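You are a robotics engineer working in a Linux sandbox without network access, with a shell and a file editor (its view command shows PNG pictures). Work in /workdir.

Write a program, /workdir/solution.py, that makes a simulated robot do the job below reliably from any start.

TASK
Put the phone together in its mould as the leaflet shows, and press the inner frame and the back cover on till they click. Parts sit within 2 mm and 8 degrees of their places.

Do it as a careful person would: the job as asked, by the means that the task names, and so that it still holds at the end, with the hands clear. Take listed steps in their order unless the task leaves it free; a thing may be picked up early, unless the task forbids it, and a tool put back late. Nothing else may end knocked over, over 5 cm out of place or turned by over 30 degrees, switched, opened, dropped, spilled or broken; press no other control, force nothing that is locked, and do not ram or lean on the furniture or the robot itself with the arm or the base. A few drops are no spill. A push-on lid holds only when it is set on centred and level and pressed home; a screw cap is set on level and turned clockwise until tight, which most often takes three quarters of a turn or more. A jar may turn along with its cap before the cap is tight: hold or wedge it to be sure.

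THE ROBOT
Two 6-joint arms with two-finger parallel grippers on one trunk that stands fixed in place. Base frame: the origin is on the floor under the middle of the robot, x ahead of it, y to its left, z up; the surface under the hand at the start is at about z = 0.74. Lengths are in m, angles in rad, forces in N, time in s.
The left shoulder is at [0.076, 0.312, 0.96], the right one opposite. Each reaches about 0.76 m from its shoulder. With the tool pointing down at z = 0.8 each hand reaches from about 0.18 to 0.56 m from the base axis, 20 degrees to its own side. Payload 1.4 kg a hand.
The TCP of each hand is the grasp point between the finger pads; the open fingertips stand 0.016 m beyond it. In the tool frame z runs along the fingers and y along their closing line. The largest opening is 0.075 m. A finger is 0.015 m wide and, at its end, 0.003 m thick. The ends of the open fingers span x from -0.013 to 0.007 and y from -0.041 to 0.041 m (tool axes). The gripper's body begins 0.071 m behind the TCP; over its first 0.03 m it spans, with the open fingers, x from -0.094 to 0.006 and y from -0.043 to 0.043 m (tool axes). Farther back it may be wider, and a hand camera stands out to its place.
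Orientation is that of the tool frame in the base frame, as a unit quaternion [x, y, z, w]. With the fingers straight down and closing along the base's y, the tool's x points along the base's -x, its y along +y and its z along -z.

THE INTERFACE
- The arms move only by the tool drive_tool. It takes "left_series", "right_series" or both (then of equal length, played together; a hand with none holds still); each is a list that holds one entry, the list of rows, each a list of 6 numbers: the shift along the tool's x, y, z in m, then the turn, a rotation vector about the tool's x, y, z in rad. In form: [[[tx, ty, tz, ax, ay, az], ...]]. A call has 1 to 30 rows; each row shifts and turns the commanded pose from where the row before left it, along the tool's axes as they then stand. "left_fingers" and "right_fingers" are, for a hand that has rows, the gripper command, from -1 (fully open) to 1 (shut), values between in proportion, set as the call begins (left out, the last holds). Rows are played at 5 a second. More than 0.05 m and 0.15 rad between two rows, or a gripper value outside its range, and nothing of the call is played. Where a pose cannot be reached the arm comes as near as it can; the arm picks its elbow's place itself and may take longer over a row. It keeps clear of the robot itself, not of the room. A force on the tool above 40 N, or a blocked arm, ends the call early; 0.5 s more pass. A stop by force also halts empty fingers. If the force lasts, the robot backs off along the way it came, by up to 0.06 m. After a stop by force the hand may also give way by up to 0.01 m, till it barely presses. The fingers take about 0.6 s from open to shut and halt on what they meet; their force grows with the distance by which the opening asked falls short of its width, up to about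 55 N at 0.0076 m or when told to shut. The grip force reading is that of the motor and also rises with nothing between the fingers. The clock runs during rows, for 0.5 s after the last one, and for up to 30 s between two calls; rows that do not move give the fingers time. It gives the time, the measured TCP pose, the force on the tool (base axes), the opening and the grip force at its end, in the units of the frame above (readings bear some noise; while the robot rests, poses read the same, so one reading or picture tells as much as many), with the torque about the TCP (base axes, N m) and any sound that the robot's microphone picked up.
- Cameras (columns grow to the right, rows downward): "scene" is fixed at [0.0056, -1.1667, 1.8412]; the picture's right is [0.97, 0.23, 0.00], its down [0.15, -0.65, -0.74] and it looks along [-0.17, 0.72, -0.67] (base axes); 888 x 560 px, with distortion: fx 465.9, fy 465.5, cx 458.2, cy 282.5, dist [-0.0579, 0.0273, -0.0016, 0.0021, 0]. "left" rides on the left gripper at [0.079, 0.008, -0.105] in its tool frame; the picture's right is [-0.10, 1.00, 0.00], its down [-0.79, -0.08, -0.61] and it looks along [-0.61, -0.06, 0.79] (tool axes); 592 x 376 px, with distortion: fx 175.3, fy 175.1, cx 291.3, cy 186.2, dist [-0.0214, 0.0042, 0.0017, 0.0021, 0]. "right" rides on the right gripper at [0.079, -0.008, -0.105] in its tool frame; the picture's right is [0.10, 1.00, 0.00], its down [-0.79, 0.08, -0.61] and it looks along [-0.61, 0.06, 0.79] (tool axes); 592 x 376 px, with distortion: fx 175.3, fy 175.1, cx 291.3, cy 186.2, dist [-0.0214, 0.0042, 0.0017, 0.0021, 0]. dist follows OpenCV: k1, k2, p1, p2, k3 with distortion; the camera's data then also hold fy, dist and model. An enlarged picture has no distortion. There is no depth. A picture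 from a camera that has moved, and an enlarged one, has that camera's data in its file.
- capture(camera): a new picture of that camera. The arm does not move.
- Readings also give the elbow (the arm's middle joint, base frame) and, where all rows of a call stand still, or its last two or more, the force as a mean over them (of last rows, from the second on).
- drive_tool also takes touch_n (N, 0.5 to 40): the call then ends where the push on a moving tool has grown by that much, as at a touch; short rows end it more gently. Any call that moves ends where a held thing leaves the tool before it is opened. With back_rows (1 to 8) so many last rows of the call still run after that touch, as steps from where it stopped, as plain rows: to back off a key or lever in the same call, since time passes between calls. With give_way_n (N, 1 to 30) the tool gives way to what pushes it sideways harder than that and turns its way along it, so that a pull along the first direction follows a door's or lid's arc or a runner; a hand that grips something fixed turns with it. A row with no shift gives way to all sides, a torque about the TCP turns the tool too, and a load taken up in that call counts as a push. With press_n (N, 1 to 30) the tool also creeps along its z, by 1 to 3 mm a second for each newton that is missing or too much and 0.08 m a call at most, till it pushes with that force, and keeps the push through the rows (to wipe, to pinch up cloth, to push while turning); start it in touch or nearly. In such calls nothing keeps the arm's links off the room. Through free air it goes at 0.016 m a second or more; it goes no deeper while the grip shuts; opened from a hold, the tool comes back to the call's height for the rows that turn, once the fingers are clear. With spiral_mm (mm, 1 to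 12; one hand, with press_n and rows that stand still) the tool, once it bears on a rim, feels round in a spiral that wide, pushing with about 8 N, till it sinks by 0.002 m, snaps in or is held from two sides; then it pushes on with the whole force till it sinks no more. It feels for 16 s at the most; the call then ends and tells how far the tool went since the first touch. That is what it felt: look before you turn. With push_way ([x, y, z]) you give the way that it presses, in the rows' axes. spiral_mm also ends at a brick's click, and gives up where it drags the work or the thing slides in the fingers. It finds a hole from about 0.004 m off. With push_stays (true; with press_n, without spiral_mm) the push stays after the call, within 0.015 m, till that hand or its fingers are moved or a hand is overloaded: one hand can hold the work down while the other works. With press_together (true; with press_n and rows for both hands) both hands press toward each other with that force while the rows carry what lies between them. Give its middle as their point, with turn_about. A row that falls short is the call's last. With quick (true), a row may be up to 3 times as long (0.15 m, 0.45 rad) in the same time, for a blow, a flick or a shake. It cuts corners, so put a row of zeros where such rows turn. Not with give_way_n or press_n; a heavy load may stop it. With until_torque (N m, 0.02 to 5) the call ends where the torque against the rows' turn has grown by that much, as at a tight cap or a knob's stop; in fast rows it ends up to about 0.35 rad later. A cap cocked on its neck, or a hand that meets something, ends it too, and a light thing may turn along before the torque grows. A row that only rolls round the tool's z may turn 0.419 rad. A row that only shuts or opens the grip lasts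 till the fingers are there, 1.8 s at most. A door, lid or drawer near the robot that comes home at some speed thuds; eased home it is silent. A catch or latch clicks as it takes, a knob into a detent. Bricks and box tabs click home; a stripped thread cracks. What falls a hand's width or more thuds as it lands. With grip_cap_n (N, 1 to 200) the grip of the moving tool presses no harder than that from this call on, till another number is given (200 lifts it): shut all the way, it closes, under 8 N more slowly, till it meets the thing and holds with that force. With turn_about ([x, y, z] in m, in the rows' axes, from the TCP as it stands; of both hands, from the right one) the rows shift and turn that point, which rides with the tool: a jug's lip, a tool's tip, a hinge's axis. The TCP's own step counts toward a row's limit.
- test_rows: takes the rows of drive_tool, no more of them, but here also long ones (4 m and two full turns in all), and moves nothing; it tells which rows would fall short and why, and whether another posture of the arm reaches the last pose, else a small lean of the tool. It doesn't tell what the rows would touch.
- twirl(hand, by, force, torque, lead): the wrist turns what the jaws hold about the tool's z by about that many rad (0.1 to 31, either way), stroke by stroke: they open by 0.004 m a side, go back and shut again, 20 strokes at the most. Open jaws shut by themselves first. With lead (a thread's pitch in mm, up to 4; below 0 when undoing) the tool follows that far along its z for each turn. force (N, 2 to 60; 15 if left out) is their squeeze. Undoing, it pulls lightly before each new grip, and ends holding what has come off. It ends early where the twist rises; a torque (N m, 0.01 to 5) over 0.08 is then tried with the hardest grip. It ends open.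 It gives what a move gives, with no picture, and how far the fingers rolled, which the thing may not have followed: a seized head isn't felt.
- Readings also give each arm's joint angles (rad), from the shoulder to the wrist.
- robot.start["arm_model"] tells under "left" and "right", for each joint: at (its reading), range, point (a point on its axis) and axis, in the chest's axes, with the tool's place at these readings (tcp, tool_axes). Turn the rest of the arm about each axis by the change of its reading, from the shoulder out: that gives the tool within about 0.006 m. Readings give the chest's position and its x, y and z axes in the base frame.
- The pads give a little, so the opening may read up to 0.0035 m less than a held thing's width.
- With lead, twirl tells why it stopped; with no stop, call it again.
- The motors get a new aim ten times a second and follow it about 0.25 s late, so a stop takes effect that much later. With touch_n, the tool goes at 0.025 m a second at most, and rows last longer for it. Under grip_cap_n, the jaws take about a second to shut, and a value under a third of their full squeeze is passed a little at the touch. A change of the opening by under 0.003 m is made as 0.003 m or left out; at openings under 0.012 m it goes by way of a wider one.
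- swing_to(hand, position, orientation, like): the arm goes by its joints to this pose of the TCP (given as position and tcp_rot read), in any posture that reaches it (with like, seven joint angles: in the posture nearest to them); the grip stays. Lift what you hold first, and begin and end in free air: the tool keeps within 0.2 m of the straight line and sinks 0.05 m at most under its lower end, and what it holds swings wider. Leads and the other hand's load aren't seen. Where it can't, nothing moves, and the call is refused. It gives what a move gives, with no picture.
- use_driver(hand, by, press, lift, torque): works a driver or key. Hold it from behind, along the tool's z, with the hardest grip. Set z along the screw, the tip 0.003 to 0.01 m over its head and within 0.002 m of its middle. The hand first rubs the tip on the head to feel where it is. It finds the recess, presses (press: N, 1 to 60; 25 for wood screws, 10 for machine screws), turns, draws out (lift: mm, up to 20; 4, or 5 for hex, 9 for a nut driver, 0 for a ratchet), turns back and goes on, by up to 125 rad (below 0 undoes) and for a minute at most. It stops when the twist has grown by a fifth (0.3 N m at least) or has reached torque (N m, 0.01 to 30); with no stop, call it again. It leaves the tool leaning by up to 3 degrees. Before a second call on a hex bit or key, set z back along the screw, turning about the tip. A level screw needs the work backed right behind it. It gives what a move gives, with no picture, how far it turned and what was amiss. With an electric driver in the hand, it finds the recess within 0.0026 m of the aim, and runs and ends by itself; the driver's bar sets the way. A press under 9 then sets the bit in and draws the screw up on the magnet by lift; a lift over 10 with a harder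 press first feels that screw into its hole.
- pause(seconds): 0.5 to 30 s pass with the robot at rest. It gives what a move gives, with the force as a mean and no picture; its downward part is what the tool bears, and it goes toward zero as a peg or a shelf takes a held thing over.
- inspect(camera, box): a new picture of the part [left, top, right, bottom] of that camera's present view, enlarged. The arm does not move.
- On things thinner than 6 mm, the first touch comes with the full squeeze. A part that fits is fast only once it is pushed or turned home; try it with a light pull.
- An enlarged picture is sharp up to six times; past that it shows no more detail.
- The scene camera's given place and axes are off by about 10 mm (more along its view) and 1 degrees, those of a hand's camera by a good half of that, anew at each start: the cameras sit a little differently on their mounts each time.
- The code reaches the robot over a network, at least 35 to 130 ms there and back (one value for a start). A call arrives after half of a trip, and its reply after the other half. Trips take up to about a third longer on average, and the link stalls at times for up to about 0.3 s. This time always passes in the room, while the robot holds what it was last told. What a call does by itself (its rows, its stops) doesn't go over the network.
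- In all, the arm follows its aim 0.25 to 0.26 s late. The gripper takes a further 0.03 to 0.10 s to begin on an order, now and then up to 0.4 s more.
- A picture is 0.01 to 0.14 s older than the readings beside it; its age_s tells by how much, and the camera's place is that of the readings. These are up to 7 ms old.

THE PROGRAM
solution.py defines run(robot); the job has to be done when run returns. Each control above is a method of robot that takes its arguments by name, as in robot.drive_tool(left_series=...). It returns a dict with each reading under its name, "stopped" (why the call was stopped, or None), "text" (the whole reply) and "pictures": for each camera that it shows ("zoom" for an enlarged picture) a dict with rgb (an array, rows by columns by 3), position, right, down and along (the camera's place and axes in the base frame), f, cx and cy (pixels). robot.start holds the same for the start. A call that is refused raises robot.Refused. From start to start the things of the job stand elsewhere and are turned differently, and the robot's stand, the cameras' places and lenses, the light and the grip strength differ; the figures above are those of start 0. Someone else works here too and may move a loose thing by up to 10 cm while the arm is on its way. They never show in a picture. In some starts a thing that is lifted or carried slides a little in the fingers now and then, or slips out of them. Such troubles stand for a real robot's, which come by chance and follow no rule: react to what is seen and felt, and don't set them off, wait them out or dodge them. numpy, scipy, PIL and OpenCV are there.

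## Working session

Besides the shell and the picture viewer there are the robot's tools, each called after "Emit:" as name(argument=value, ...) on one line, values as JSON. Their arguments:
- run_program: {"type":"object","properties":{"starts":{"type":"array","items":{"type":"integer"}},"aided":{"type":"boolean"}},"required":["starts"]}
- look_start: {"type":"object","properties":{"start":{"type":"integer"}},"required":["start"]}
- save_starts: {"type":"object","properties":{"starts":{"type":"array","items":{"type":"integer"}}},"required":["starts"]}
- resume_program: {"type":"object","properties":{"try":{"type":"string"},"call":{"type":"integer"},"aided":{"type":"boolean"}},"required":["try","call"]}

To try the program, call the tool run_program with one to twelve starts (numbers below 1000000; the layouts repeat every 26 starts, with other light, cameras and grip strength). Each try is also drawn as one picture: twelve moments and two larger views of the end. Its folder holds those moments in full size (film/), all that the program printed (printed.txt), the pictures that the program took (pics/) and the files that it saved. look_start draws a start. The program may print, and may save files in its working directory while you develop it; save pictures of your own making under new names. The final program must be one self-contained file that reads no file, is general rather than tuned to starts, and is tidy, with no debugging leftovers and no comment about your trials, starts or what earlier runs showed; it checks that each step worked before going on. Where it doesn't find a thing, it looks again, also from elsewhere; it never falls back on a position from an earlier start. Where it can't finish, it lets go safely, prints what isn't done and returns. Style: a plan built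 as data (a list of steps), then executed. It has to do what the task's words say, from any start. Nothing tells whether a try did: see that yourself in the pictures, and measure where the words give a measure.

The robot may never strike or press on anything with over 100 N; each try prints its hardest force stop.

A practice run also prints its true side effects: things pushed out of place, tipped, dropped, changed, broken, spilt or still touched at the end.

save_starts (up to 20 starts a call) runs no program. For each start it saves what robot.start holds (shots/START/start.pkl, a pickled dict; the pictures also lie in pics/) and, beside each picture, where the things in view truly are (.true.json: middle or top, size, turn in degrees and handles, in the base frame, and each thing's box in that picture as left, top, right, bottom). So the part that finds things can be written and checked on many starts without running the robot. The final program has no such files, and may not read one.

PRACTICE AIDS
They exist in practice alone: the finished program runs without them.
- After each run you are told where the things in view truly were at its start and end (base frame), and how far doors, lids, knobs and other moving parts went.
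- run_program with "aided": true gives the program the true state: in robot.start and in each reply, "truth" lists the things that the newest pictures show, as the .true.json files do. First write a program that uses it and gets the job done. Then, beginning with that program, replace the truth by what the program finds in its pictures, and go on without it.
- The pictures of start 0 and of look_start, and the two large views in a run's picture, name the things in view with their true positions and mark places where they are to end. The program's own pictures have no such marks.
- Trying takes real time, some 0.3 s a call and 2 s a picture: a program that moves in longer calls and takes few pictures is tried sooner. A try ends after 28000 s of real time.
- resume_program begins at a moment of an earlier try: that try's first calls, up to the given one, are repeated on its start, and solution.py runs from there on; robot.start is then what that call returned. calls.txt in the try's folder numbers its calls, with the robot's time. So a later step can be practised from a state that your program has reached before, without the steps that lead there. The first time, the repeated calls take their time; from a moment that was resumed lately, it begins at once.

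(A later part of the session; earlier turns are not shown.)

```bash
cd /workdir && cat src/60_job.py
```

```text
# ---------------------------------------------------------------- handling the parts

@dataclass
class Grip:
    """In a part's frame: spot, level between the fingertips with y across the jaws, and the tool's pose there."""
    spot: np.ndarray
    tool: np.ndarray
    width: float
    depth: float
    cost: float
    arm: Arm = None


def leaning(pitch, roll=0.0, width=0.0):
    """A tool pose over the origin that leans forward and aside, with the higher fingertip level with it."""
    return (pose((8 * np.sin(pitch), 0, FRONT * np.sin(pitch) - width / 2 * abs(np.sin(roll))), (roll, 0, 0))
            @ pose(turn=(0, -pitch, 0)) @ pose((0, 0, TIP)) @ DOWN)


def lean_cost(degrees):
    return 0.06 * degrees + 0.004 * degrees ** 2


def grips(part):
    """All ways of taking a part, each with how awkward it is."""
    for (rank, (x, y, *size, low, top)), quarter in itertools.product(enumerate(part.holds), range(4)):
        length, width = size[quarter % 2], size[1 - quarter % 2]
        if width > WIDEST - 4.5 or rank and quarter % 2 == 0:
            continue
        for pitch, roll in itertools.product(range(0, 37, 3), (0, -2, 2, -4, 4) if width > 50 else (0,)):
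            lean = leaning(pitch * DEG, roll * DEG, width)
            for share in np.arange(-4, 6 if 20 < length < 30 and pitch < 15 else 5) / 10:
                spot = flat(x, y, low, quarter * np.pi / 2) @ pose((share * length, 0, 0))
                cost = lean_cost(pitch) + 0.5 * abs(roll) + 6 * abs(share) + (width > 69) + 4 * rank
                yield Grip(spot, spot @ lean, width, top - low, cost)


class Hands(Bench):
    """Carries out the steps. Each goes on from wherever an earlier attempt at it has left things."""
    SPARE = 4.0    # the least by which the fingers open wider than a part that they go for

    # -- choosing a grip

    def lying(self, part):
        """The pose of a loose part, without a tilt that is too slight to be sure of."""
        T = self.poses[part]
        return levelled(T, T[2, 3]) if lies_flat(part, T) else T

    def lift_at_part(self, part, grip, spare, solids):
        points = finger_points(grip.width, min(grip.width + spare, WIDEST))
        return lift_over(carry(self.lying(part) @ grip.tool, points), solids, 0.5, 0.35)

    def lift_at(self, T, tool, width, spare, solids):
        """How far above a pose the fingers can open round a part. tool: their pose in the part's frame."""
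        points = finger_points(width, min(width + spare, WIDEST))
        return lift_over(carry(T @ tool, points), solids, 0.6, 0.3)

    def choose_grip(self, part, goal):
        """The least awkward way to take a part and bring it to a pose."""
        options, solids = [], self.obstacles(part)
        for grip in grips(part):
            lift = self.lift_at_part(part, grip, self.SPARE, solids)
            if grip.depth - lift > 0.7:
                grip.spot, grip.tool = raised(grip.spot, lift), raised(grip.tool, lift)
                grip.cost += 4 * lift + max(self.lift_at(goal, grip.tool, grip.width, 2.5, solids), part.hover)
                options.append(grip)
        best = Grip(None, None, 0, 0, np.inf)
        for grip, arm in itertools.product(sorted(options, key=lambda grip: grip.cost), self.arms):
            cost = grip.cost + 0.3 * (arm is not self.active)
            for T, weight, bend in ((self.lying(part), 0.6, 1.15 if part.small else 0.85), (goal, 1, 0.85)):
                if cost + 2 < best.cost:
                    cost += weight * arm.strain(raised(T @ grip.tool, 12), bend)
                else:
                    cost = np.inf
            if cost < best.cost:
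                best = replace(grip, cost=cost, arm=arm)
        if not best.arm:
            self.loose.remove(part)
            raise Trouble(f"there is no way to take the {part.name}")
        return best

    # -- taking and putting

    def home_in(self, aim, points, tolerance, look, openings=()):
        """Hops till a look bears out that points lie within tolerance of where they belong. aim() gives the pose that
        is wanted for their frame, and how that frame rides with the tool. Of two openings, the wide one is for
        the hops and the narrow one for the end; it is set here because moving the fingers may jolt the arm."""
        arm = self.active

        def miss():
            goal, riding = aim()
            return (np.abs(carry(inv(goal) @ arm.tool @ riding, points) - points) / tolerance).max()

        def wanted(height):
            goal, riding = aim()
            return raised(goal, height) @ inv(riding)
        arm.go(wanted(8), step=7)
        arm.take_aim()
        arm.hop(wanted(4))
        look()
        for count in range(48):
            arm.hop(wanted(0))
            limit = 1 + count / 70
            if miss() < limit or count % 10 == 9:
                look()
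                if miss() > 1.25 * limit:
                    continue
                if openings:
                    arm.fingers(min(openings))
                if miss() < 1.5 * limit:
                    return
                arm.fingers(max(openings))
        raise Trouble("the hand did not come to rest where it should")

    def pick(self, part, goal):
        grip, solids = self.choose_grip(part, goal), self.obstacles(part)
        arm, tips = self.use(grip.arm), inv(grip.tool) @ grip.spot
        self.travel(self.at_transit(self.lying(part) @ grip.tool))
        spare = next((s for s in (20, 14, 10, 7) if self.lift_at_part(part, grip, s + 3, solids) < 0.1), self.SPARE)
        openings = np.minimum(grip.width + np.array([spare, self.SPARE if part.small else spare]), WIDEST).tolist()
        arm.fingers(max(openings))
        self.look(target=part, reach=5)
        self.home_in(lambda: (self.lying(part) @ grip.spot, tips), area(-3, 3, -grip.width / 2, grip.width / 2, 0, 2),
                     (1.1 + grip.width / 50, 0.8 + grip.width / 100, 0.5), lambda: self.look(target=part), openings)
        T, before = self.lying(part), arm.tip
        self.loose.remove(part)
        self.stands.setdefault(part, T)
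        arm.grip((6,) if part.small else (6, 25))
        if abs(arm.opening + 1 - grip.width) > 1.5:
            raise Trouble(f"the fingers did not shut on the {part.name}")
        self.suppose_gripped(part, T, grip, arm.tip - before)
        sight = self.look(target=part)
        too_high = (inv(self.poses[part] @ grip.spot) @ arm.tool @ tips)[2, 3]
        if not part.small and not -2 < too_high < grip.depth - 0.45:
            raise Trouble(f"the fingers have a poor hold on the {part.name}")
        self.held, self.taken_at, self.grip, self.in_hand = part, T, grip, inv(arm.tool) @ self.poses[part]
        self.held_view = self.view_of_held(sight).T

    def suppose_gripped(self, part, T, grip, move):
        """Where a part is once the jaws have shut. They centre it and may flick it up and tilt it, but they hardly
        shift it along their pads. It may or may not have gone along with a move that the hand made meanwhile."""
        span = min(part.size[:2])
        rise, tilt = min(8 / span, 0.7), min(1 / span, 0.08) if lies_flat(part, T) else 0.08
        axes = np.kron(np.eye(2), grip.spot[:3, :3])
        doubt = axes @ covariance([0.25, 1, 1.7 * rise, tilt, tilt, 0.03 if part.symmetry else 0]) @ axes.T
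        along, middle = np.r_[move @ T[:3, :3] / 2, 0, 0, 0], np.eye(6)
        middle[0, 4], middle[1, 3] = -part.size[2] / 2, part.size[2] / 2
        self.belief.put(part, pose(move / 2 + (0, 0, rise)) @ T, middle @ doubt @ middle.T + np.outer(along, along))

    def view_of_held(self, sight):
        """How the held part seems to have slid and turned about the fingertips."""
        tips = pose((0, 0, TIP))
        model, T = self.held.marks.moved(inv(tips) @ self.in_hand), self.active.tool @ tips
        found = sight.seek(model, T, [1.2, 0.05, 1.2, 0.002, 0.03, 0.002], 0.8)
        return replace(found, T=inv(T) @ found.T)

    def see_held(self):
        """Takes bearings, and keeps track of the part in the fingers."""
        tips = pose((0, 0, TIP))
        sight = self.look(carry(self.active.tool @ self.in_hand, self.held.box(4)))
        found = self.view_of_held(sight)
        if found.share < 0.45 or not self.holding():
            raise Trouble(f"the {self.held.name} has slipped")
        change = found.T @ inv(self.held_view)
        doubt = 2 * found.doubt + covariance([0.1, 0.1, 0.1, 0.005, 0.005, 0.005])
        if twist(change) @ np.linalg.solve(doubt, twist(change)) > 16:
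            self.in_hand = tips @ change @ inv(tips) @ self.in_hand
            self.held_view = self.view_of_held(sight).T

    def holding(self):
        return abs(self.active.opening + 1 - self.grip.width) < 2

    def righted(self):
        """The held part's pose in the tool's frame. A small one counts as untilted, as it rights itself when let go."""
        tilt = twist(self.grip.tool @ self.in_hand)[3:] * (1, 1, 0)
        return self.in_hand @ about(np.eye(4), (0, 0, self.held.size[2] / 2), -tilt.clip(-0.15, 0.15) * self.held.small)

    def set_down(self, target, hover, tolerance):
        """Lets the held part go as low over the pose target() as the fingers allow, but no lower than hover."""
        part, width = self.held, self.grip.width
        self.travel(self.at_transit(target() @ inv(self.righted())))
        self.see_held()

        def lift(spare=2.5):
            return max(self.lift_at(target(), inv(self.righted()), width, spare, self.obstacles(part)), hover)
        self.home_in(lambda: (raised(target(), lift() + 0.3), self.righted()), part.box()[:4], tolerance, self.see_held)
        self.let_go(next((spare for spare in (8, 5) if lift(spare + 2) <= lift()), 2))

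    def place(self, part):
        self.set_down(lambda: self.seat(part), part.hover, (0.8, 0.8, 1.3) if part.proud else (0.45, 0.45, 1.0))
        self.fitted.add(part)

    def let_go(self, spare):
        self.poses[self.held], self.held = self.active.tool @ self.in_hand, None
        self.active.fingers(min(np.ceil(self.grip.width + spare), WIDEST))

    def put_down(self, T):
        self.set_down(lambda: T, 0.7, (1, 1, 1.2))
        self.rise(self.active, TRANSIT)

    # -- seeing parts home

    def offset(self, part):
        """Measures a part in the mould: its pose relative to its seat."""
        self.suppose(part, raised(self.seat(part), part.proud), 1, 1,
                     min(2 / min(part.size[:2]), 0.15), min(1 / max(part.size), 0.06))
        T = self.examine(part, 3)
        return inv(self.seat(part)) @ T

    def bear_on(self, part, point, opening, forces, least_pitch):
        """Sets the fingertips on a point in the frame of a part's seat, and pushes with forces given in that frame."""
        options, guides = [], placed(GUIDES, self.mould)
        for arm, quarter, pitch in itertools.product(self.arms, range(0, 4, 2 if opening else 1), range(least_pitch, 34, 3)):
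            tool = flat(*point, quarter * np.pi / 2) @ pose((FRONT - 8 * np.sin(pitch * DEG), 0, 0)) @ leaning(pitch * DEG)
            T = self.seat(part) @ tool
            cost = lean_cost(pitch) + arm.strain(raised(T, 12)) + 0.3 * (arm is not self.active)
            options.append((cost + 5 * lift_over(carry(T, finger_points(opening, opening)), guides, 0.8, 0.5), arm, tool))
        _, arm, tool = min(options, key=lambda option: option[0])
        self.use(arm)
        self.travel(self.at_transit(self.seat(part) @ tool))
        arm.fingers(opening)
        self.look()
        touch = inv(tool) @ pose(point)
        self.home_in(lambda: (self.seat(part) @ pose(np.add(point, (0, 0, 1.5))), touch),
                     area(0, 0, -opening / 2, opening / 2, 0, 2), (1, 0.8, 1.5), self.look)
        arm.go(raised(self.seat(part) @ tool, -1), step=1.5, free=False)
        arm.push(carry(self.seat(part), point), np.array(forces) @ self.mould[:3, :3].T)
        self.rise(arm, TRANSIT)

    def coax(self, part, offset):
        """With the shut fingers on its top, slides a part that rests on something toward its seat."""
        way = unit(part.shy - offset[:2, 3])
        self.bear_on(part, carry(offset, part.top), 0, [(0, 0, -5), (*(4.5 * way), -6), (0, 0, -7), (0, 0, 1)], 9)

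    def secure(self, part):
        """Makes sure that a part that was let go over its place lies in it."""
        for attempt in range(3):
            offset, corners = self.offset(part), part.box()[:4]
            moved = carry(offset, corners) - corners - (0, 0, part.proud)
            aside, above = np.abs(moved[:, :2]).max(), moved[:, 2].max()
            limits = np.array((1.5, 0.7 + 0.25 * self.setbacks) if part.proud else (1.1, 1.1)) * (1 + 0.12 * attempt)
            if ((aside, above) < limits).all():
                return
            if aside > 5 or attempt == 2:
                break
            self.coax(part, offset)
        self.fitted.remove(part)
        self.loose.add(part)
        raise (Setback if part is FRAME else Trouble)(f"the {part.name} does not lie in its place")

    def latched(self, lid):
        return sum(arm.clicks for arm in self.arms) > LIDS.index(lid)

    # -- the steps

    def do(self, step):
        if not self.stocked and not self.held:
            self.take_stock()
        self.find_mould()
        step.action(self, *step.arguments)

    def lay(self, part):
        if part not in self.known_parts() and part is not self.held:
            self.find(part)
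            if np.abs(carry(inv(self.seat(part)) @ self.poses[part], part.box()) - part.box()).max() < 4:
                self.loose.remove(part)
                self.fitted.add(part)
        if part in self.loose:
            self.pick(part, self.seat(part))
        if part is self.held:
            self.place(part)
        self.secure(part)

    def check(self, *parts):
        """Looks once more at parts that lie in the mould, and sees to those that no longer seem to be in place."""
        points = np.concatenate([carry(self.seat(part), part.box(3)) for part in parts])
        self.travel(self.viewpoint(self.use(self.nearest_arm(points.mean(0))), points.mean(0), 45))
        self.active.fingers(WIDEST)
        sight = self.look(points)
        for part in parts:
            found = sight.seek(part.marks, self.seat(part), [0.8, 0.8, 0.05, 0.005, 0.005, 0.02 if part.symmetry else 1e-4], 0.8)
            if part not in self.fitted or found.share < 0.55 or np.abs((found.T - self.seat(part))[:2, 3]).max() > 1.2:
                self.lay(part)

    def nudge(self, part, way):
        """Slides a part within the play of its pocket."""
        way = unit(np.array(way))
        for attempt in range(3):
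            offset = self.offset(part)
            if offset[:2, 3] @ way > 0.4 - 0.15 * attempt:
                return
            self.bear_on(part, carry(offset, part.top), 0, [(0, 0, -4), (*(4.5 * way), -5), (*(2 * way), 5)], 9)
        self.secure(part)

    def press(self, lid, opening):
        """Presses the frame or the cover on in its middle, with the fingers so far apart."""
        for attempt in range(3):
            if attempt or lid not in self.fitted:
                self.lay(lid)
            self.bear_on(lid, (0, 0, lid.size[2] + lid.proud), opening, [(0, 0, -force) for force in (16, 24, 30, 34, 0)], 0)
            if self.latched(lid):
                return
            if lid is COVER and not self.latched(FRAME):
                break
        raise Setback(f"the {lid.name} does not hold")

    def take_off(self, lid):
        """Takes the frame or the cover out of the mould, if it lies there."""
        for part in self.fitted.intersection(LIDS):
            if not self.latched(part):
                self.suppose(part, raised(self.seat(part), part.proud), 1, 0.5, 0.01, 0.01)
                self.fitted.remove(part)
                self.loose.add(part)
        if lid not in self.loose and lid is not self.held:
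            self.find(lid)
        if lid in self.loose and self.over_mould(self.poses[lid][:3, 3]):
            self.pick(lid, self.stands[lid])
        if lid is self.held:
            self.put_down(self.stands[lid])
            self.find(lid)

    def finish(self):
        self.park()
        if not self.latched(COVER):
            raise Setback("the phone has come open again")

    def recover(self, attempt):
        """Gets the active hand clear after trouble. It keeps a part that is still in its grip, but not for long."""
        arm = self.active
        if not arm or not arm.sighted:
            return
        if self.held and not self.holding():
            self.let_go(self.SPARE)
        if not self.held and arm.tip[2] < TRANSIT - 3 and arm.opening > 3:
            arm.fingers(min(arm.opening + 4, WIDEST))
        self.rise(arm, TRANSIT)
        if self.held and attempt % 3 == 2:
            self.put_down(self.taken_at)


# ---------------------------------------------------------------- the job

@dataclass
class Step:
    text: str
    action: object
    arguments: tuple = ()
    unless: Part = FRAME    # the step is left out once this has latched


FILLING = [Step(f"lay the {part.name} in", Hands.lay, (part,)) for part in INNER_PARTS]
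CLOSING = [
    Step("check the parts at the camera end", Hands.check, tuple(part for part in INNER_PARTS if part.place[0] > 0)),
    Step("check the other parts", Hands.check, tuple(part for part in INNER_PARTS if part.place[0] < 0)),
    Step("nudge the loudspeaker clear of the frame's corner", Hands.nudge, (LOUDSPEAKER, (1, 1))),
    Step("lay the inner frame on", Hands.lay, (FRAME,)),
    Step("press the inner frame on", Hands.press, (FRAME, 63.5)),
    Step("lay the back cover on", Hands.lay, (COVER,), COVER),
    Step("press the back cover on", Hands.press, (COVER, 0), COVER),
    Step("take the hands away", Hands.finish, (), None),
]
REOPENING = [Step(f"take the {lid.name} off again", Hands.take_off, (lid,), lid) for lid in (COVER, FRAME)]
ATTEMPTS, SETBACKS = 9, 4


def trouble_with(robot, action, *arguments):
    """Does something, and returns what went wrong with it, if anything."""
    try:
        action(*arguments)
    except (Trouble, robot.Refused, ValueError) as trouble:
        print("Trouble:", trouble)
        return trouble
    return None


def execute(robot, hands, plan):
    """Works through a plan, and returns the steps that could not be done."""
    attempt = 0
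    while plan and attempt < ATTEMPTS:
        step = plan[0]
        needed = not (step.unless and hands.latched(step.unless))
        trouble = trouble_with(robot, hands.do, step) if needed else None
        if trouble is None:
            plan, attempt = plan[1:], 0
        elif isinstance(trouble, Setback) and hands.setbacks < SETBACKS:
            plan, attempt = REOPENING + CLOSING, 0
            hands.setbacks += 1
        else:
            trouble_with(robot, hands.recover, attempt)
            attempt += 1
    return plan


def run(robot):
    hands = Hands(robot)
    for arm in hands.arms:
        hands.active = arm
        trouble_with(robot, hands.park)
    left = execute(robot, hands, FILLING + CLOSING)
    if hands.held and trouble_with(robot, hands.put_down, hands.taken_at) and hands.held:
        trouble_with(robot, hands.let_go, 8)
    trouble_with(robot, hands.park)
    print("Not done: " + "; ".join(step.text for step in left) if left else "The phone is put together.")
```

```bash
cd /workdir && cat src/00_head.py src/40_arm.py
```

```text
"""Puts the phone together in its mould, in the order of the leaflet.

The arms' readings are too coarse for pockets with 0.3 mm of play, so every pose that matters is
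measured by fitting edge models of the mould, the parts and the fingers to hand camera pictures.
Lengths are in mm and angles in rad. The work frame has x along the mat and z up; its origin is
over the mat's middle, level with the top of the mould's plate.
"""
import functools
import itertools
from dataclasses import dataclass, replace

import cv2
import numpy as np
from scipy.ndimage import gaussian_filter1d
from scipy.spatial import ConvexHull
from scipy.spatial.transform import Rotation

DEG = np.pi / 180
DICE = np.random.default_rng(0)


# ---------------------------------------------------------------- poses as 4 x 4 matrices

def pose(shift=(0, 0, 0), turn=(0, 0, 0)):
    T = np.eye(4)
    T[:3, :3] = cv2.Rodrigues(np.array(turn, float))[0]
    T[:3, 3] = shift
    return T


def flat(x, y, z, yaw=0.0):
    return pose((x, y, z), (0, 0, yaw))


def from_axes(axes, origin):
    u, _, vt = np.linalg.svd(np.array(axes, float).T)
    T = np.eye(4)
    T[:3, :3], T[:3, 3] = u @ vt, origin
    return T


def inv(T):
    S = np.eye(4)
    S[:3, :3] = T[:3, :3].T
    S[:3, 3] = -T[:3, :3].T @ T[:3, 3]
    return S


def carry(T, points):
    return np.asarray(points, float) @ T[:3, :3].T + T[:3, 3]


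def twist(T):
    """The shift and the rotation vector of a pose."""
    return np.r_[T[:3, 3], Rotation.from_matrix(T[:3, :3]).as_rotvec()]


def yaw_of(T):
    return np.arctan2(T[1, 0], T[0, 0])


def wrap(angle, period=2 * np.pi):
    return (angle + period / 2) % period - period / 2


def unit(v):
    return v / np.maximum(np.linalg.norm(v, axis=-1, keepdims=True), 1e-9)


def about(T, point, turn):
    """The pose T, turned by a rotation vector about a point."""
    return pose(point) @ pose(turn=turn) @ pose(-np.asarray(point, float)) @ T


# ---------------------------------------------------------------- one arm with its camera

class Trouble(Exception):
    """A step has not gone as it should; the text tells how."""


class Setback(Trouble):
    """The inner frame or the back cover has to come off again."""


class Arm:
    """Moves by joint angles. A joint sticks till its aim leads it by its slack, and comes to rest a little by chance."""
    STIFFNESS = np.array([80, 80, 80, 10, 10, 10]) * 1000.0    # N mm / rad
    SLACK = np.array([0.33, 1.0, 0.44, 0.56, 0.56, 0.38]) * DEG
    ROW = np.array([1000, 1000, 1000, 1, 1, 1])

    def __init__(self, robot, side, work):
        self.robot, self.side = robot, side
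        self.chain = Chain(robot.start, side)
        self.errors = Errors(self.chain, work)
        self.mount, self.lens = camera_mount(side), robot.start["pictures"][side]
        self.clicks, self.calibrated, self.sighted = 0, False, False
        self.read(robot.start)
        self.take_aim()

    # -- readings

    def read(self, reply):
        """Takes the joint angles that agree best with the rounded readings of the angles and the pose."""
        angles = np.array(reply[self.side + "_joint angles"])[Chain.JOINTS]
        T, slopes = self.chain.with_slopes(angles)
        turn = Rotation.from_quat(reply[self.side + "_tcp_rot"]) * Rotation.from_matrix(T[:3, :3].T)
        miss = np.r_[1000 * np.array(reply[self.side + "_position"]) - T[:3, 3], turn.as_rotvec(), np.zeros(6)]
        noise = np.repeat([0.1, 0.0007, 0.0006], [3, 3, 6])
        self.q = angles + np.linalg.lstsq(np.r_[slopes, np.eye(6)] / noise[:, None], miss / noise, rcond=None)[0]
        self.opening = 1000 * reply[self.side + "_grip_width"]
        self.listen(reply)

    def listen(self, reply):
        """Counts the catches that have snapped in, less those that have popped out."""
        heard = str(reply.get("heard"))
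        self.clicks += heard.count("snap") - heard.count("pop")

    @property
    def tool(self):
        return self.errors.tool(self.q)

    @property
    def tip(self):
        return carry(self.tool, (0, 0, TIP))

    def room(self, T):
        return self.chain.room(self.errors.posture(T))

    def strain(self, T, bend=0.85):
        """How awkward a pose is: the straighter the elbow, the less sure is the hand. It should bend by so much."""
        q = self.errors.posture(T)
        room = self.chain.room(q)
        return np.inf if room < 0.03 else 3 / (q[2] - 0.2) + 50 * max(bend - q[2], 0) + 10 * max(0.15 - room, 0)

    def within_reach(self, T):
        """The pose T, leaning outward about the fingertips as far as it takes to be in reach."""
        tip = carry(T, (0, 0, TIP))
        out = tip - carry(inv(self.errors.frame()), self.chain.points[0])
        axis = unit(np.cross(out, (0, 0, 1)))
        leaning = (about(T, tip, axis * tilt) for tilt in np.arange(0, 40, 1.5) * DEG)
        return next((S for S in leaning if self.room(S) > 0), T)

    # -- moving

    def take_aim(self):
        """Sets the commanded pose afresh, to where the arm is; rows only add to it."""
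        self.command = T = self.chain.forward(self.q)
        self.bias, self.bias_doubt = np.zeros(6), 2.0
        self.read(self.robot.swing_to(hand=self.side, position=(T[:3, 3] / 1000).tolist(),
                                      orientation=Rotation.from_matrix(T[:3, :3]).as_quat().tolist(),
                                      like=np.insert(self.q, 2, 0).tolist()))

    def play(self, rows, **options):
        for first in range(0, len(rows), 30):
            reply = self.robot.drive_tool(**{self.side + "_series": [rows[first:first + 30]]}, **options)
            self.read(reply)
            if reply["stopped"]:
                self.take_aim()
                raise Trouble(f"the {self.side} arm was stopped: {reply['stopped']}")

    def drive(self, aims):
        """Plays aims for the joints. The rows are rounded as the robot rounds them, so that they add up exactly."""
        rows = []
        for aim in aims:
            target = self.chain.forward(aim)
            whole = twist(inv(self.command) @ target)
            for left in range(int(max(np.linalg.norm(whole[:3]) / 45, np.linalg.norm(whole[3:]) / 0.14)) + 1, 0, -1):
                row = (twist(inv(self.command) @ target) / left / self.ROW).round(4)
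                self.command = self.command @ pose(*(row * self.ROW).reshape(2, 3))
                rows.append(row.tolist())
        self.play(rows)

    def follow(self, postures, free=True):
        """Leads the joints through postures and leaves their aims in the middle of their slack.
        A move that ends in free air also tells what bias the aims need."""
        here, lead, aims = self.q, np.zeros(6), []
        for q in postures:
            last, lead = lead, np.where(np.abs(q - here) > 1e-5, np.sign(q - here) * self.SLACK, lead)
            aims += [here + lead] * bool((last != lead).any() and np.abs(q - here).max() < 2 * DEG) + [q + lead]
            here = q
        self.bias_doubt += 0.02 + 2 * np.abs(here - self.q).max()
        self.drive(np.array(aims + [here + lead, here]) + self.bias)
        if free and np.abs(here - self.q).max() > 3 * DEG:
            self.take_aim()
        elif free:
            self.bias_doubt /= 1 + self.bias_doubt
            self.bias = np.clip(self.bias + self.bias_doubt * (here - self.q), -1.5 * DEG, 1.5 * DEG)

    def posture(self, T):
        q = self.errors.posture(T)
        if self.chain.room(q) < -0.1:
            raise Trouble(f"the {self.side} arm cannot reach {T[:3, 3].round()}")
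        return q

    def path(self, start, goal, step, arch=0.0):
        """Postures from one to another, with the tool's height changing evenly, but for an arch over the way."""
        ends = [self.chain.forward(q) for q in (start, goal)]
        change = twist(inv(ends[0]) @ ends[1])
        count = int(max(np.linalg.norm(change[:3]) / step, np.abs(goal - start).max() / 0.11)) + 1
        postures, arch = [], min(arch * np.linalg.norm(change[:3]), 20)
        for share in np.arange(1, count) / count:
            q = start + share * (goal - start)
            T = self.chain.forward(q)
            T[2, 3] = ends[0][2, 3] + share * (ends[1][2, 3] - ends[0][2, 3]) + arch * np.sqrt(np.sin(np.pi * share))
            level = self.chain.solve(T, q)
            postures.append(q if level is None else level)
        return postures + [goal]

    def go(self, *poses, step=25.0, arch=0.0, free=True):
        """Moves the tool through poses in the work frame."""
        postures = [self.q]
        for T in poses:
            postures += self.path(postures[-1], self.posture(T), step, arch)
        last = postures[-1] - postures[-2]
        ease = [postures[-1] - share * last for share in (0.4, 0.12)] if step > 8 else []
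        self.follow(postures[1:-1] + ease + postures[-1:], free)

    def hop(self, T):
        """Comes down on a pose from 8 mm above it, with every joint sliding, always the same way."""
        goal, way = self.posture(T), np.array([0, 0, -0.7, 0, 0.6, 0.5]) * DEG
        slopes = self.chain.with_slopes(goal)[1][:3]
        way[[0, 1, 3]] = np.linalg.solve(slopes[:, [0, 1, 3]], (0, 0, 8) - slopes @ way)
        self.follow([(self.q + goal + way) / 2] + [goal + share * way for share in (1, 1, 0.75, 0.5, 0.25, 0)])

    def push(self, point, forces):
        """From a touch, bears on a point with one force (work frame) after the other. A click skips to the last force."""
        start, clicks, frame = self.q, self.clicks, self.errors.frame()
        T, slopes = self.chain.with_slopes(start + self.errors.offsets(start, self.errors.x))
        lever, last = carry(frame, point) - T[:3, 3], start
        for index, force in enumerate(np.array(forces) @ frame[:3, :3].T, 1):
            if self.clicks == clicks or index == len(forces):
                aim = start + slopes.T @ np.r_[force, np.cross(lever, force)] / self.STIFFNESS
                self.drive(np.r_[np.linspace(last, aim, 5)[1:], [aim, aim]] + self.bias)
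                last = aim

    def fingers(self, opening):
        """Sets the opening; one just short of the widest is avoided, as the fingers make no small steps. The cap on
        the grip stays while they open, so that a part gets no last hard squeeze."""
        opening = WIDEST if opening > WIDEST - 3.5 else opening
        if abs(opening - self.opening) > 0.5:
            cap = {"grip_cap_n": 200} if opening < self.opening else {}
            self.play([[0] * 6], **{self.side + "_fingers": 1 - 2 * opening / WIDEST}, **cap)

    def grip(self, forces):
        """Shuts the fingers with one force after the other."""
        for force in forces:
            self.play([[0] * 6], **{self.side + "_fingers": 1}, grip_cap_n=force)

    # -- looking

    def picture(self, points, margin=4):
        """An enlarged picture of points in the camera's frame, as far as they are in view."""
        height, width = self.lens["rgb"].shape[:2]
        size = np.array([width, height])
        uv = (self.lens["cx"], self.lens["cy"]) + self.lens["f"] * points[:, :2] / points[:, 2:].clip(1)
        low, high = (uv.min(0) - margin).clip(0, size), (uv.max(0) + margin).clip(0, size)
        half = size / 2 * np.clip(((high - low) / size).max(), 1 / 6, 1)
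        middle = ((low + high) / 2).clip(half, size - half)
        box = np.rint(np.r_[middle - half, middle + half]).astype(int).tolist()
        reply = self.robot.inspect(camera=self.side, box=box)
        self.listen(reply)
        return Picture(reply["pictures"]["zoom"])

    def in_view(self, points):
        """Which points in the camera's frame the picture shows."""
        height, width = self.lens["rgb"].shape[:2]
        return (np.abs(points[:, :2]) * self.lens["f"] < points[:, 2:] * (width / 2, height / 2)).all(1)

    @property
    def solids(self):
        return placed(hand_solids(self.opening), inv(self.mount))

    def calibrate(self):
        """Finds how the camera sits from where it sees the fingers."""
        found = Fit(inv(camera_mount(self.side)), doubt=covariance([5, 5, 5, 0.008, 0.008, 0.008]))
        for opening in (WIDEST, 36):
            self.fingers(opening)
            model, prior = finger_edges(self.opening), found
            sight = Sight([self.picture(carry(prior.T, model.corners[:, 0]), 20 if opening > 50 else 4)], np.eye(4), [])
            found = sight.seek(model, prior.T, prior.doubt, 1.5)
            if found.share < 0.6:
                return False
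        self.mount = inv(found.T)
        return True
```

```bash
cd /workdir && cat src/50_bench.py
```

```text
# ---------------------------------------------------------------- the bench as the cameras see it

TRANSIT = 21.0    # the height at which the fingertips pass over everything on the mat


def raised(T, height):
    return pose((0, 0, height)) @ T


def levelled(T, z):
    return flat(*T[:2, 3], z, yaw_of(T))


def lies_flat(part, T):
    return np.abs(T[2, :2]) @ part.size[:2] < 1.5


class Bench:
    """Keeps track of the arms, the mould and the parts."""
    SPOTS = [[(0, 0), (-140, 0), (140, 0)], [(-190, -90), (0, -90), (190, -90)], [(190, 90), (0, 90), (-190, 90)]]

    def __init__(self, robot):
        self.robot, self.belief = robot, Belief()
        self.poses = self.belief.poses
        self.belief.put("mat", np.eye(4), np.zeros(6))
        self.mats = self.find_mats()
        self.arms = [Arm(robot, side, self.mats[0]) for side in ("right", "left")]
        self.active, self.mould_known, self.stocked = None, False, False
        self.loose, self.fitted, self.stands, self.setbacks = set(), set(), {}, 0
        # The part in the active hand, where and how it was taken, its pose in the tool's frame, and how it then looked.
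        self.held = self.taken_at = self.grip = self.in_hand = self.held_view = None

    @property
    def mould(self):
        return self.poses["mould"]

    @property
    def mould_edges(self):
        return MOULD + chassis_edges(self.fitted)

    def seat(self, part):
        return self.mould @ part.seat

    def over_mould(self, point, margin=0.0):
        return self.mould_known and (np.abs(carry(inv(self.mould), point)[:2]) < (75 + margin, 34 + margin)).all()

    def known_parts(self):
        return {part: self.seat(part) if part in self.fitted else self.poses[part]
                for part in PARTS if part in self.fitted | self.loose}

    def part_solids(self, without=None):
        return [part.solid @ inv(T) for part, T in self.known_parts().items() if part is not without]

    def obstacles(self, without=None):
        stands = [block(0, 0, *np.multiply(part.size[:2], 0.75), MAT - PEDESTAL, 0) @ inv(T) for part, T in self.stands.items()]
        return GROUND + stands + placed(WALLS + GUIDES, self.mould) + self.part_solids(without)

    # -- taking bearings

    def find_mats(self):
        """Rough work frames from the first pictures, the likeliest first."""
        found = []
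        for name, data in self.robot.start["pictures"].items():
            eye = from_axes([data["right"], data["down"], data["along"]], 1000 * np.array(data["position"]))
            solids = [] if name == "scene" else placed(hand_solids(WIDEST), inv(camera_mount(name)))
            found.append(Sight([Picture(data)], inv(eye), solids).locate(
                MAT_EDGE, MAT_PAINT, np.array([450.0, 0]), 420, 740 - TABLE, np.arange(-np.pi, 0, 3 * DEG), 0.08)[0])
        return [f.T for f in sorted(found, key=lambda f: -f.share)]

    def acquire(self, arm):
        """Finds the mat with this arm's camera, and how that camera sits."""
        for point, frame in itertools.product(((0, 0), (70, -40), (-70, -40), (0, 60)), self.mats):
            arm.errors = Errors(arm.chain, frame)
            arm.go(self.viewpoint(arm, point, 150))
            arm.calibrated = arm.calibrated or arm.calibrate()
            self.clear_view()
            eye = inv(arm.tool @ arm.mount)
            sight = Sight([arm.picture(carry(eye, area(-330, 330, -220, 220, MAT)))], eye, self.blinds())
            rough = sight.locate(MAT_EDGE, MAT_PAINT, np.zeros(2), 150, 0, np.arange(-20, 21) * DEG, 0.12)[0].T
            starts = [rough @ pose((x, y, 0)) for x in range(-70, 71, 35) for y in (-35, 0, 35)] + [np.eye(4)]
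            found = max((sight.fit(MAT_EDGE, T, [30, 30, 10, 0.04, 0.04, 0.1], narrowing(25, 0.8), grain=0.5)
                         for T in starts), key=lambda f: f.count)
            if arm.calibrated and found.share > 0.85 and found.count > 150:
                self.mats.insert(0, levelled(frame @ found.T, frame[2, 3]))
                for other in self.arms:
                    other.errors = other.errors if other.sighted else Errors(other.chain, self.mats[0])
                arm.sighted = True
                self.belief.reset(arm, Errors.DOUBT)
                self.belief.expect(arm, "mat")
                self.belief.learn(arm, "mat", arm.mount @ eye @ found.T, found.doubt)
                return
        raise Trouble("the mat was not found")

    def lose_track(self):
        """Gives up the places of the things on the mat or, if none are left to give up, that of the mat."""
        if not self.loose and not self.mould_known:
            for arm in self.arms:
                arm.sighted = False
        self.loose, self.mould_known, self.stocked = set(), False, False

    def clear_view(self):
        if not self.held:
            self.active.fingers(WIDEST)

    def blinds(self):
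        """What hides things from the active camera, in its frame."""
        arm = self.active
        return arm.solids + (placed([hull(self.held.box(0.8))], inv(arm.mount) @ self.in_hand) if self.held else [])

    def shown(self, thing, model, camera=None):
        """What the active camera, where it is or at another pose, would see of a thing's edges."""
        arm, T = self.active, self.poses[thing]
        camera = arm.tool @ arm.mount if camera is None else camera
        eye = camera[:3, 3]
        points = carry(T, model.seen_from(carry(inv(T), eye)))
        guides = placed(GUIDES, self.mould) if self.mould_known else []
        seen = carry(inv(camera), points)
        return model[arm.in_view(seen) & ~hidden(seen, np.zeros(3), self.blinds())
                     & ~hidden(points, eye, guides, -0.3) & ~hidden(points, eye, self.part_solids(thing), 0.7)]

    def observe(self, sight, thing, model, reach, grain=0.1, share=0.6, shift=0.0):
        """Corrects the belief and the sight by a thing that shows where it is due, or a shift from there, if it does."""
        if len(model.cues) < 12:
            return False
        arm, T = self.active, self.poses[thing]
        doubt = self.belief.expect(arm, thing)
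        if shift:
            found = sight.seek(model, T, doubt, reach, grain, shift)
        else:
            found = sight.fit(model, T, doubt, narrowing(reach), grain=grain)
        if found.share < share or found.count < 12:
            return False
        self.belief.learn(arm, thing, arm.mount @ sight.T @ found.T, found.doubt)
        sight.T = inv(arm.tool @ arm.mount)
        return True

    def sight(self, points, details):
        """Pictures of some points together, and of further sets of points enlarged."""
        arm = self.active
        if len(points) < 25:
            raise Trouble("the camera has nothing to take its bearings from")
        eye = inv(arm.tool @ arm.mount)
        return Sight([arm.picture(carry(eye, p), 6) for p in (points, *details)], eye, self.blinds())

    def orient(self, sight, thing, models, reach, grain, shift):
        """Observes a thing that gives the hand its bearings, by one of its models, with more and more doubt in the arm's readings."""
        for more, share in ((0, 0.62), (2, 0.55), (6, 0.45)):
            self.belief.blur(self.active, np.r_[more * Errors.BACKLASH, np.zeros(len(Errors.DOUBT) - 6)])
            if any(self.observe(sight, thing, model, reach, grain, share, shift) for model in models):
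                return True
        return False

    def bearings_by_mould(self, details):
        model = self.shown("mould", self.mould_edges)
        sight = self.sight(carry(self.mould, model.corners[:, 0]), details)
        if not self.orient(sight, "mould", [model], 1, 0.1, 2):
            self.mould_known = False
            raise Trouble("the mould is not where it was")
        return sight

    def reconcile(self, sight, thing, model, grain):
        """Observes the mat or the mould as if the one had been shifted on the other. The doubt stays only if that fits."""
        kept = self.belief.P.copy()
        self.belief.blur(*((self.active, Errors.SHIFTED) if thing == "mat" else (thing, (2, 2, 0, 0, 0, 0.015))))
        if not self.observe(sight, thing, model, 1.2, grain, 0.78, 1):
            self.belief.P = kept

    def bearings_by_mat(self, details, target):
        """Fits the mat and what lies on it as one, and then each thing by itself. Parts seen at a low slant are left out."""
        eye = (self.active.tool @ self.active.mount)[:3, 3]
        near = [part for part in PARTS if part in self.loose and unit(eye - self.poses[part][:3, 3])[2] > 0.6]
        marks = [("mat", MAT_EDGE, 0.5)] + [("mould", MOULD, 0.25)] * self.mould_known
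        marks += [(part, part.edges.thinned(20 + int(sum(part.size) / 2)), 0.35) for part in near]
        models = [self.shown(thing, model).moved(self.poses[thing]) for thing, model, _ in marks]
        sight = self.sight(join(models).corners[:, 0], details)
        fixed = models[:1 + self.mould_known]
        if not any(self.orient(sight, "mat", choice, 2, 0.6, 1) for choice in ([join(models), join(fixed)], fixed[::-1])):
            self.lose_track()
            raise Trouble("the things on the mat are not where they were")
        for thing, model, grain in marks:
            if thing in self.loose:
                self.belief.blur(thing, (0.1, 0.1, 0, 0, 0, 0.002))
            model = self.shown(thing, model)
            if thing is not target and not self.observe(sight, thing, model, 1.2, grain, 0.65) and thing not in self.loose:
                self.reconcile(sight, thing, model, grain)
        self.observe(sight, "mat", self.shown("mat", RULER), 1.2, 0.25, 0.65)
        return sight

    def look(self, *details, target=None, reach=3.0):
        """Takes the active hand's bearings, and those of a part that lies within reach of its pose."""
        arm = self.active
        self.belief.blur(arm, arm.errors.drift(arm.q))
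        if target:
            details = [carry(self.poses[target], target.box(reach + 2))]
        middle = details[0].mean(0) if details else arm.tip
        by_mould = self.over_mould(middle, 17) and arm.tip[2] < 80
        if self.mould_known:
            self.belief.blur("mould", (0.06, 0.06, 0, 0, 0, 0.0005))
        sight = self.bearings_by_mould(details) if by_mould else self.bearings_by_mat(details, target)
        if target:
            model = self.shown(target, target.marks if self.over_mould(middle) else target.edges)
            if not self.observe(sight, target, model, 1, 0.15, 0.75, reach / 3):
                self.belief.blur(target, (2, 2, 0, 0, 0, 0.06 if target.symmetry else 0))
                if not self.observe(sight, target, model, 1, 0.15, 0.55, reach / 3):
                    self.loose.discard(target)
                    self.fitted.discard(target)
                    raise Trouble(f"the {target.name} is not where it was")
        sight.solids = arm.solids
        return sight

    def suppose(self, part, T, shift, height, tilt, turn):
        """Starts afresh on a part's pose, with these doubts."""
        self.belief.put(part, T, [shift, shift, height, tilt, tilt, turn if part.symmetry else 0])

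    # -- getting about

    @property
    def transit(self):
        return TRANSIT + 5 * bool(self.held)

    def at_transit(self, tool):
        return raised(tool, self.transit - carry(tool, (0, 0, TIP))[2])

    def use(self, arm):
        if arm is not self.active:
            self.park()
            self.active = arm
        if not arm.sighted:
            self.acquire(arm)
        return arm

    def park(self):
        arm, self.active = self.active, None
        if arm:
            if arm.sighted:
                self.rise(arm, 70)
            rest = arm.chain.solve(pose((250, np.sign(arm.chain.points[0, 1]) * 440, 970)) @ DOWN)
            arm.follow(arm.path(arm.q, rest, 40))

    def rise(self, arm, height):
        """Straight up, till the fingertips are at least at this height."""
        if arm.tip[2] < height - 3:
            first = [raised(arm.tool, k) for k in (1.5, 4, 8) if arm.tip[2] + k < min(height - 2, 18)]
            arm.go(*map(arm.within_reach, first + [raised(arm.tool, height - arm.tip[2])]), step=15)

    def travel(self, goal):
        """Up, across and down to a tool pose."""
        arm = self.active
        tip = carry(goal, (0, 0, TIP))
        if np.linalg.norm(tip[:2] - arm.tip[:2]) > 6 or np.linalg.norm(twist(inv(goal) @ arm.tool)[3:]) > 0.1:
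            self.rise(arm, self.transit)
            arm.go(arm.within_reach(raised(goal, max(self.transit - tip[2], 0))), arch=0.2)
            if tip[2] >= self.transit - 3:
                return
        arm.go(goal, step=7)

    def viewpoint(self, arm, point, height):
        """A tool pose with the fingertips at this height from which the camera sees a point steeply, clear of the fingers."""
        axis = carry(inv(arm.errors.frame()), arm.chain.points[0])[:2]
        out = np.array(point[:2]) - axis
        for tilt in np.arange(0, 40, 2) * DEG:
            lean = pose((0, 0, height), (0, -tilt, 0)) @ pose((0, 0, TIP)) @ DOWN
            x, _, z = (lean @ arm.mount)[:3, 3]
            distance = max(np.linalg.norm(out) - x - z * np.tan(22 * DEG + tilt), 200)
            T = flat(*(axis + unit(out) * distance), 0, np.arctan2(out[1], out[0])) @ lean
            if distance < 400 or arm.strain(T) < 5:
                break
        return arm.within_reach(T)

    def nearest_arm(self, point):
        spot = carry(self.mats[0], (*point[:2], 0))
        return min(self.arms, key=lambda arm: np.linalg.norm((spot - arm.chain.points[0])[:2]) - 40 * (arm is self.active))

    # -- finding things

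    def survey(self, x, y):
        """A sight of the bench round a point, with that point. It also finds the mould, if that is wanted and there."""
        arm = self.use(self.active if self.held else self.nearest_arm((x, y)))
        self.travel(self.viewpoint(arm, (x, y), 150))
        self.clear_view()
        sight = self.look(*[area(x, x + 115 * a, y, y + 125 * b, PEDESTAL, 2) for a, b in CORNERS])
        if not self.mould_known:
            self.spot_mould(sight, np.array([x, y], float))
        return sight, np.array([x, y], float)

    def spot_mould(self, sight, middle):
        fits, doubt = [], [10, 10, 1, 0.005, 0.005, 0.1]
        rough = sight.locate(PLATE, PLATE_PAINT, middle, 170, 0, np.arange(-np.pi / 2, np.pi / 2, 2 * DEG), 0.3)[0].T
        for T in (rough, rough @ flat(0, 0, 0, np.pi)):
            T = sight.fit(MOULD, T, doubt, narrowing(5, 0.8)).T
            fits.append(sight.fit(self.mould_edges, T, doubt, (0.7, 0.5, 0.4)))
        if "mould" in self.poses:
            best = max(fits, key=lambda f: np.cos(yaw_of(f.T) - yaw_of(self.mould)))
        else:
            best = max(fits, key=lambda f: f.count)
        if best.count > 150:
            self.belief.put("mould", levelled(best.T, 0), [3, 3, 0, 0, 0, 0.02])
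            self.mould_known = self.observe(sight, "mould", self.shown("mould", MOULD), 2, 0.2, shift=1)

    def find_mould(self):
        for spot in ((0, 0), (-90, -30), (90, -30), (0, 70), (0, -90)):
            if not self.mould_known:
                self.survey(*spot)
        if not self.mould_known:
            raise Trouble("the mould was not found")

    def candidates(self, part, surveys, turn, height):
        """Where the part may lie, the likeliest first. Its turn and height may be off from those on its stand by so much."""
        model, found = part.edges, []
        scale = np.clip(30 / model.radius, 0.5, 1.8)
        step, turn = 1.5 / scale / model.radius, min(turn, np.pi / part.symmetry) if part.symmetry else 0
        yaws = yaw_of(self.mould) + np.arange(-turn, turn + step / 2, step)
        paint = part.paint + [(BLUE, ring(part.size[0] + 7, part.size[1] + 7, 0))]
        for (sight, middle), corner in itertools.product(surveys, CORNERS):
            found += [(sight, f) for f in sight.locate(model, paint, middle + 60 * np.array(corner), 62, PEDESTAL, yaws, scale)]
        others = [T[:2, 3] for other, T in self.known_parts().items() if other is not part]
        found = [(sight, f) for sight, f in found if all(np.linalg.norm(f.T[:2, 3] - other) > 5 for other in others)]
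        fits = []
        for sight, rough in sorted(found, key=lambda pair: -pair[1].share)[:8]:
            ray = rough.T[:3, :3].T @ unit(sight.eye - rough.T[:3, 3])
            along = np.r_[ray * height / ray[2], 0, 0, 0]
            doubt = covariance([1.2, 1.2, 0.1, 0.005, 0.005, 0.05 if part.symmetry else 1e-4]) + np.outer(along, along)
            fine = sight.seek(model, rough.T, doubt, 1)
            if all(np.linalg.norm(fine.T[:2, 3] - f.T[:2, 3]) > 3 for f in fits):
                fits.append(Fit(fine.T, (rough.share + fine.share) / 2))
        return sorted(fits, key=lambda f: -f.share)

    def take_stock(self):
        """Finds the mould, and the parts that lie on their stands."""
        surveys = [self.survey(*spot) for spot in self.SPOTS[0]]
        self.find_mould()
        for part in sorted(set(PARTS) - self.fitted, key=lambda part: -np.prod(part.size)):
            for found in self.candidates(part, surveys, 12 * DEG, 0.3)[:1]:
                T = levelled(found.T, PEDESTAL)
                if found.share > 0.6 and np.linalg.norm((self.stands.setdefault(part, T) - T)[:2, 3]) < 5:
                    self.suppose(part, T, 1, 0, 0, 0.03)
                    self.loose.add(part)
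        self.stocked = True

    def find(self, part):
        """Looks for a part that may lie anyhow: first round where it was last, then all over the mat."""
        last, barren = [[self.poses[part][:2, 3]]] if part in self.poses else [], []
        for spots in last + self.SPOTS:
            surveys = [self.survey(*spot) for spot in spots]
            self.find_mould()
            for found in self.candidates(part, surveys, np.pi, 6)[:2]:
                if found.share > 0.45 and all(np.linalg.norm(found.T[:2, 3] - spot) > 4 for spot in barren):
                    barren.append(found.T[:2, 3])
                    if self.confirm(part, found.T):
                        return
        raise Trouble(f"the {part.name} was not found")

    def confirm(self, part, T):
        """Whether a close look bears out that the part lies near T; if so, it is taken to lie where it was seen."""
        self.suppose(part, T, 2.5, 5, 0.08, 0.05)
        try:
            T = self.examine(part, 4)
        except Trouble:
            return False
        w, h = np.array(part.size[:2]) / 2
        sunk = lift_over(carry(T, [part.top]), GROUND + placed(WALLS, self.mould) + self.part_solids(part), 0, 0) > 0
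        afloat = T[2, 3] > PEDESTAL + 2 and lift_over(carry(T, area(-w, w, -h, h, 0, 9)), self.obstacles(part), 1, 2.5) <= 0
        if sunk or afloat:
            return False
        level = min((TABLE, MAT, PEDESTAL, 0), key=lambda z: abs(z - T[2, 3]))
        if abs(level - T[2, 3]) < 1.4 and lies_flat(part, T):
            self.suppose(part, levelled(T, level), 1, 0, 0, 0.02)
        self.loose.add(part)
        return True

    def examine(self, part, reach):
        """Measures a part from two sides."""
        middle = self.poses[part][:3, 3]
        if not self.active or np.linalg.norm(self.active.tip[:2] - middle[:2]) > max(part.size) / 2 + 8:
            self.travel(self.viewpoint(self.use(self.nearest_arm(middle)), middle, TRANSIT + 10))
        arm = self.active
        self.rise(arm, TRANSIT)
        arm.fingers(WIDEST)
        first = unit(self.look(target=part, reach=reach).eye - middle)

        def worth(T):
            camera = T @ arm.mount
            count = len(self.shown(part, part.marks.thinned(30), camera).cues)
            bearings = len(self.shown("mould", MOULD, camera).cues) if self.over_mould(middle) else 1
            ray = unit(camera[:3, 3] - middle)
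            return (count * bearings + 1) * ray[2] * min(np.linalg.norm(ray - first), 0.45) / max(arm.strain(T), 5) ** 3
        ways = [(70 * np.cos(a), 70 * np.sin(a), 0) for a in np.arange(0, 360, 15) * DEG]
        self.travel(max((pose(way) @ arm.tool for way in ways), key=worth))
        self.look(target=part, reach=reach / 2)
        return self.poses[part]
```

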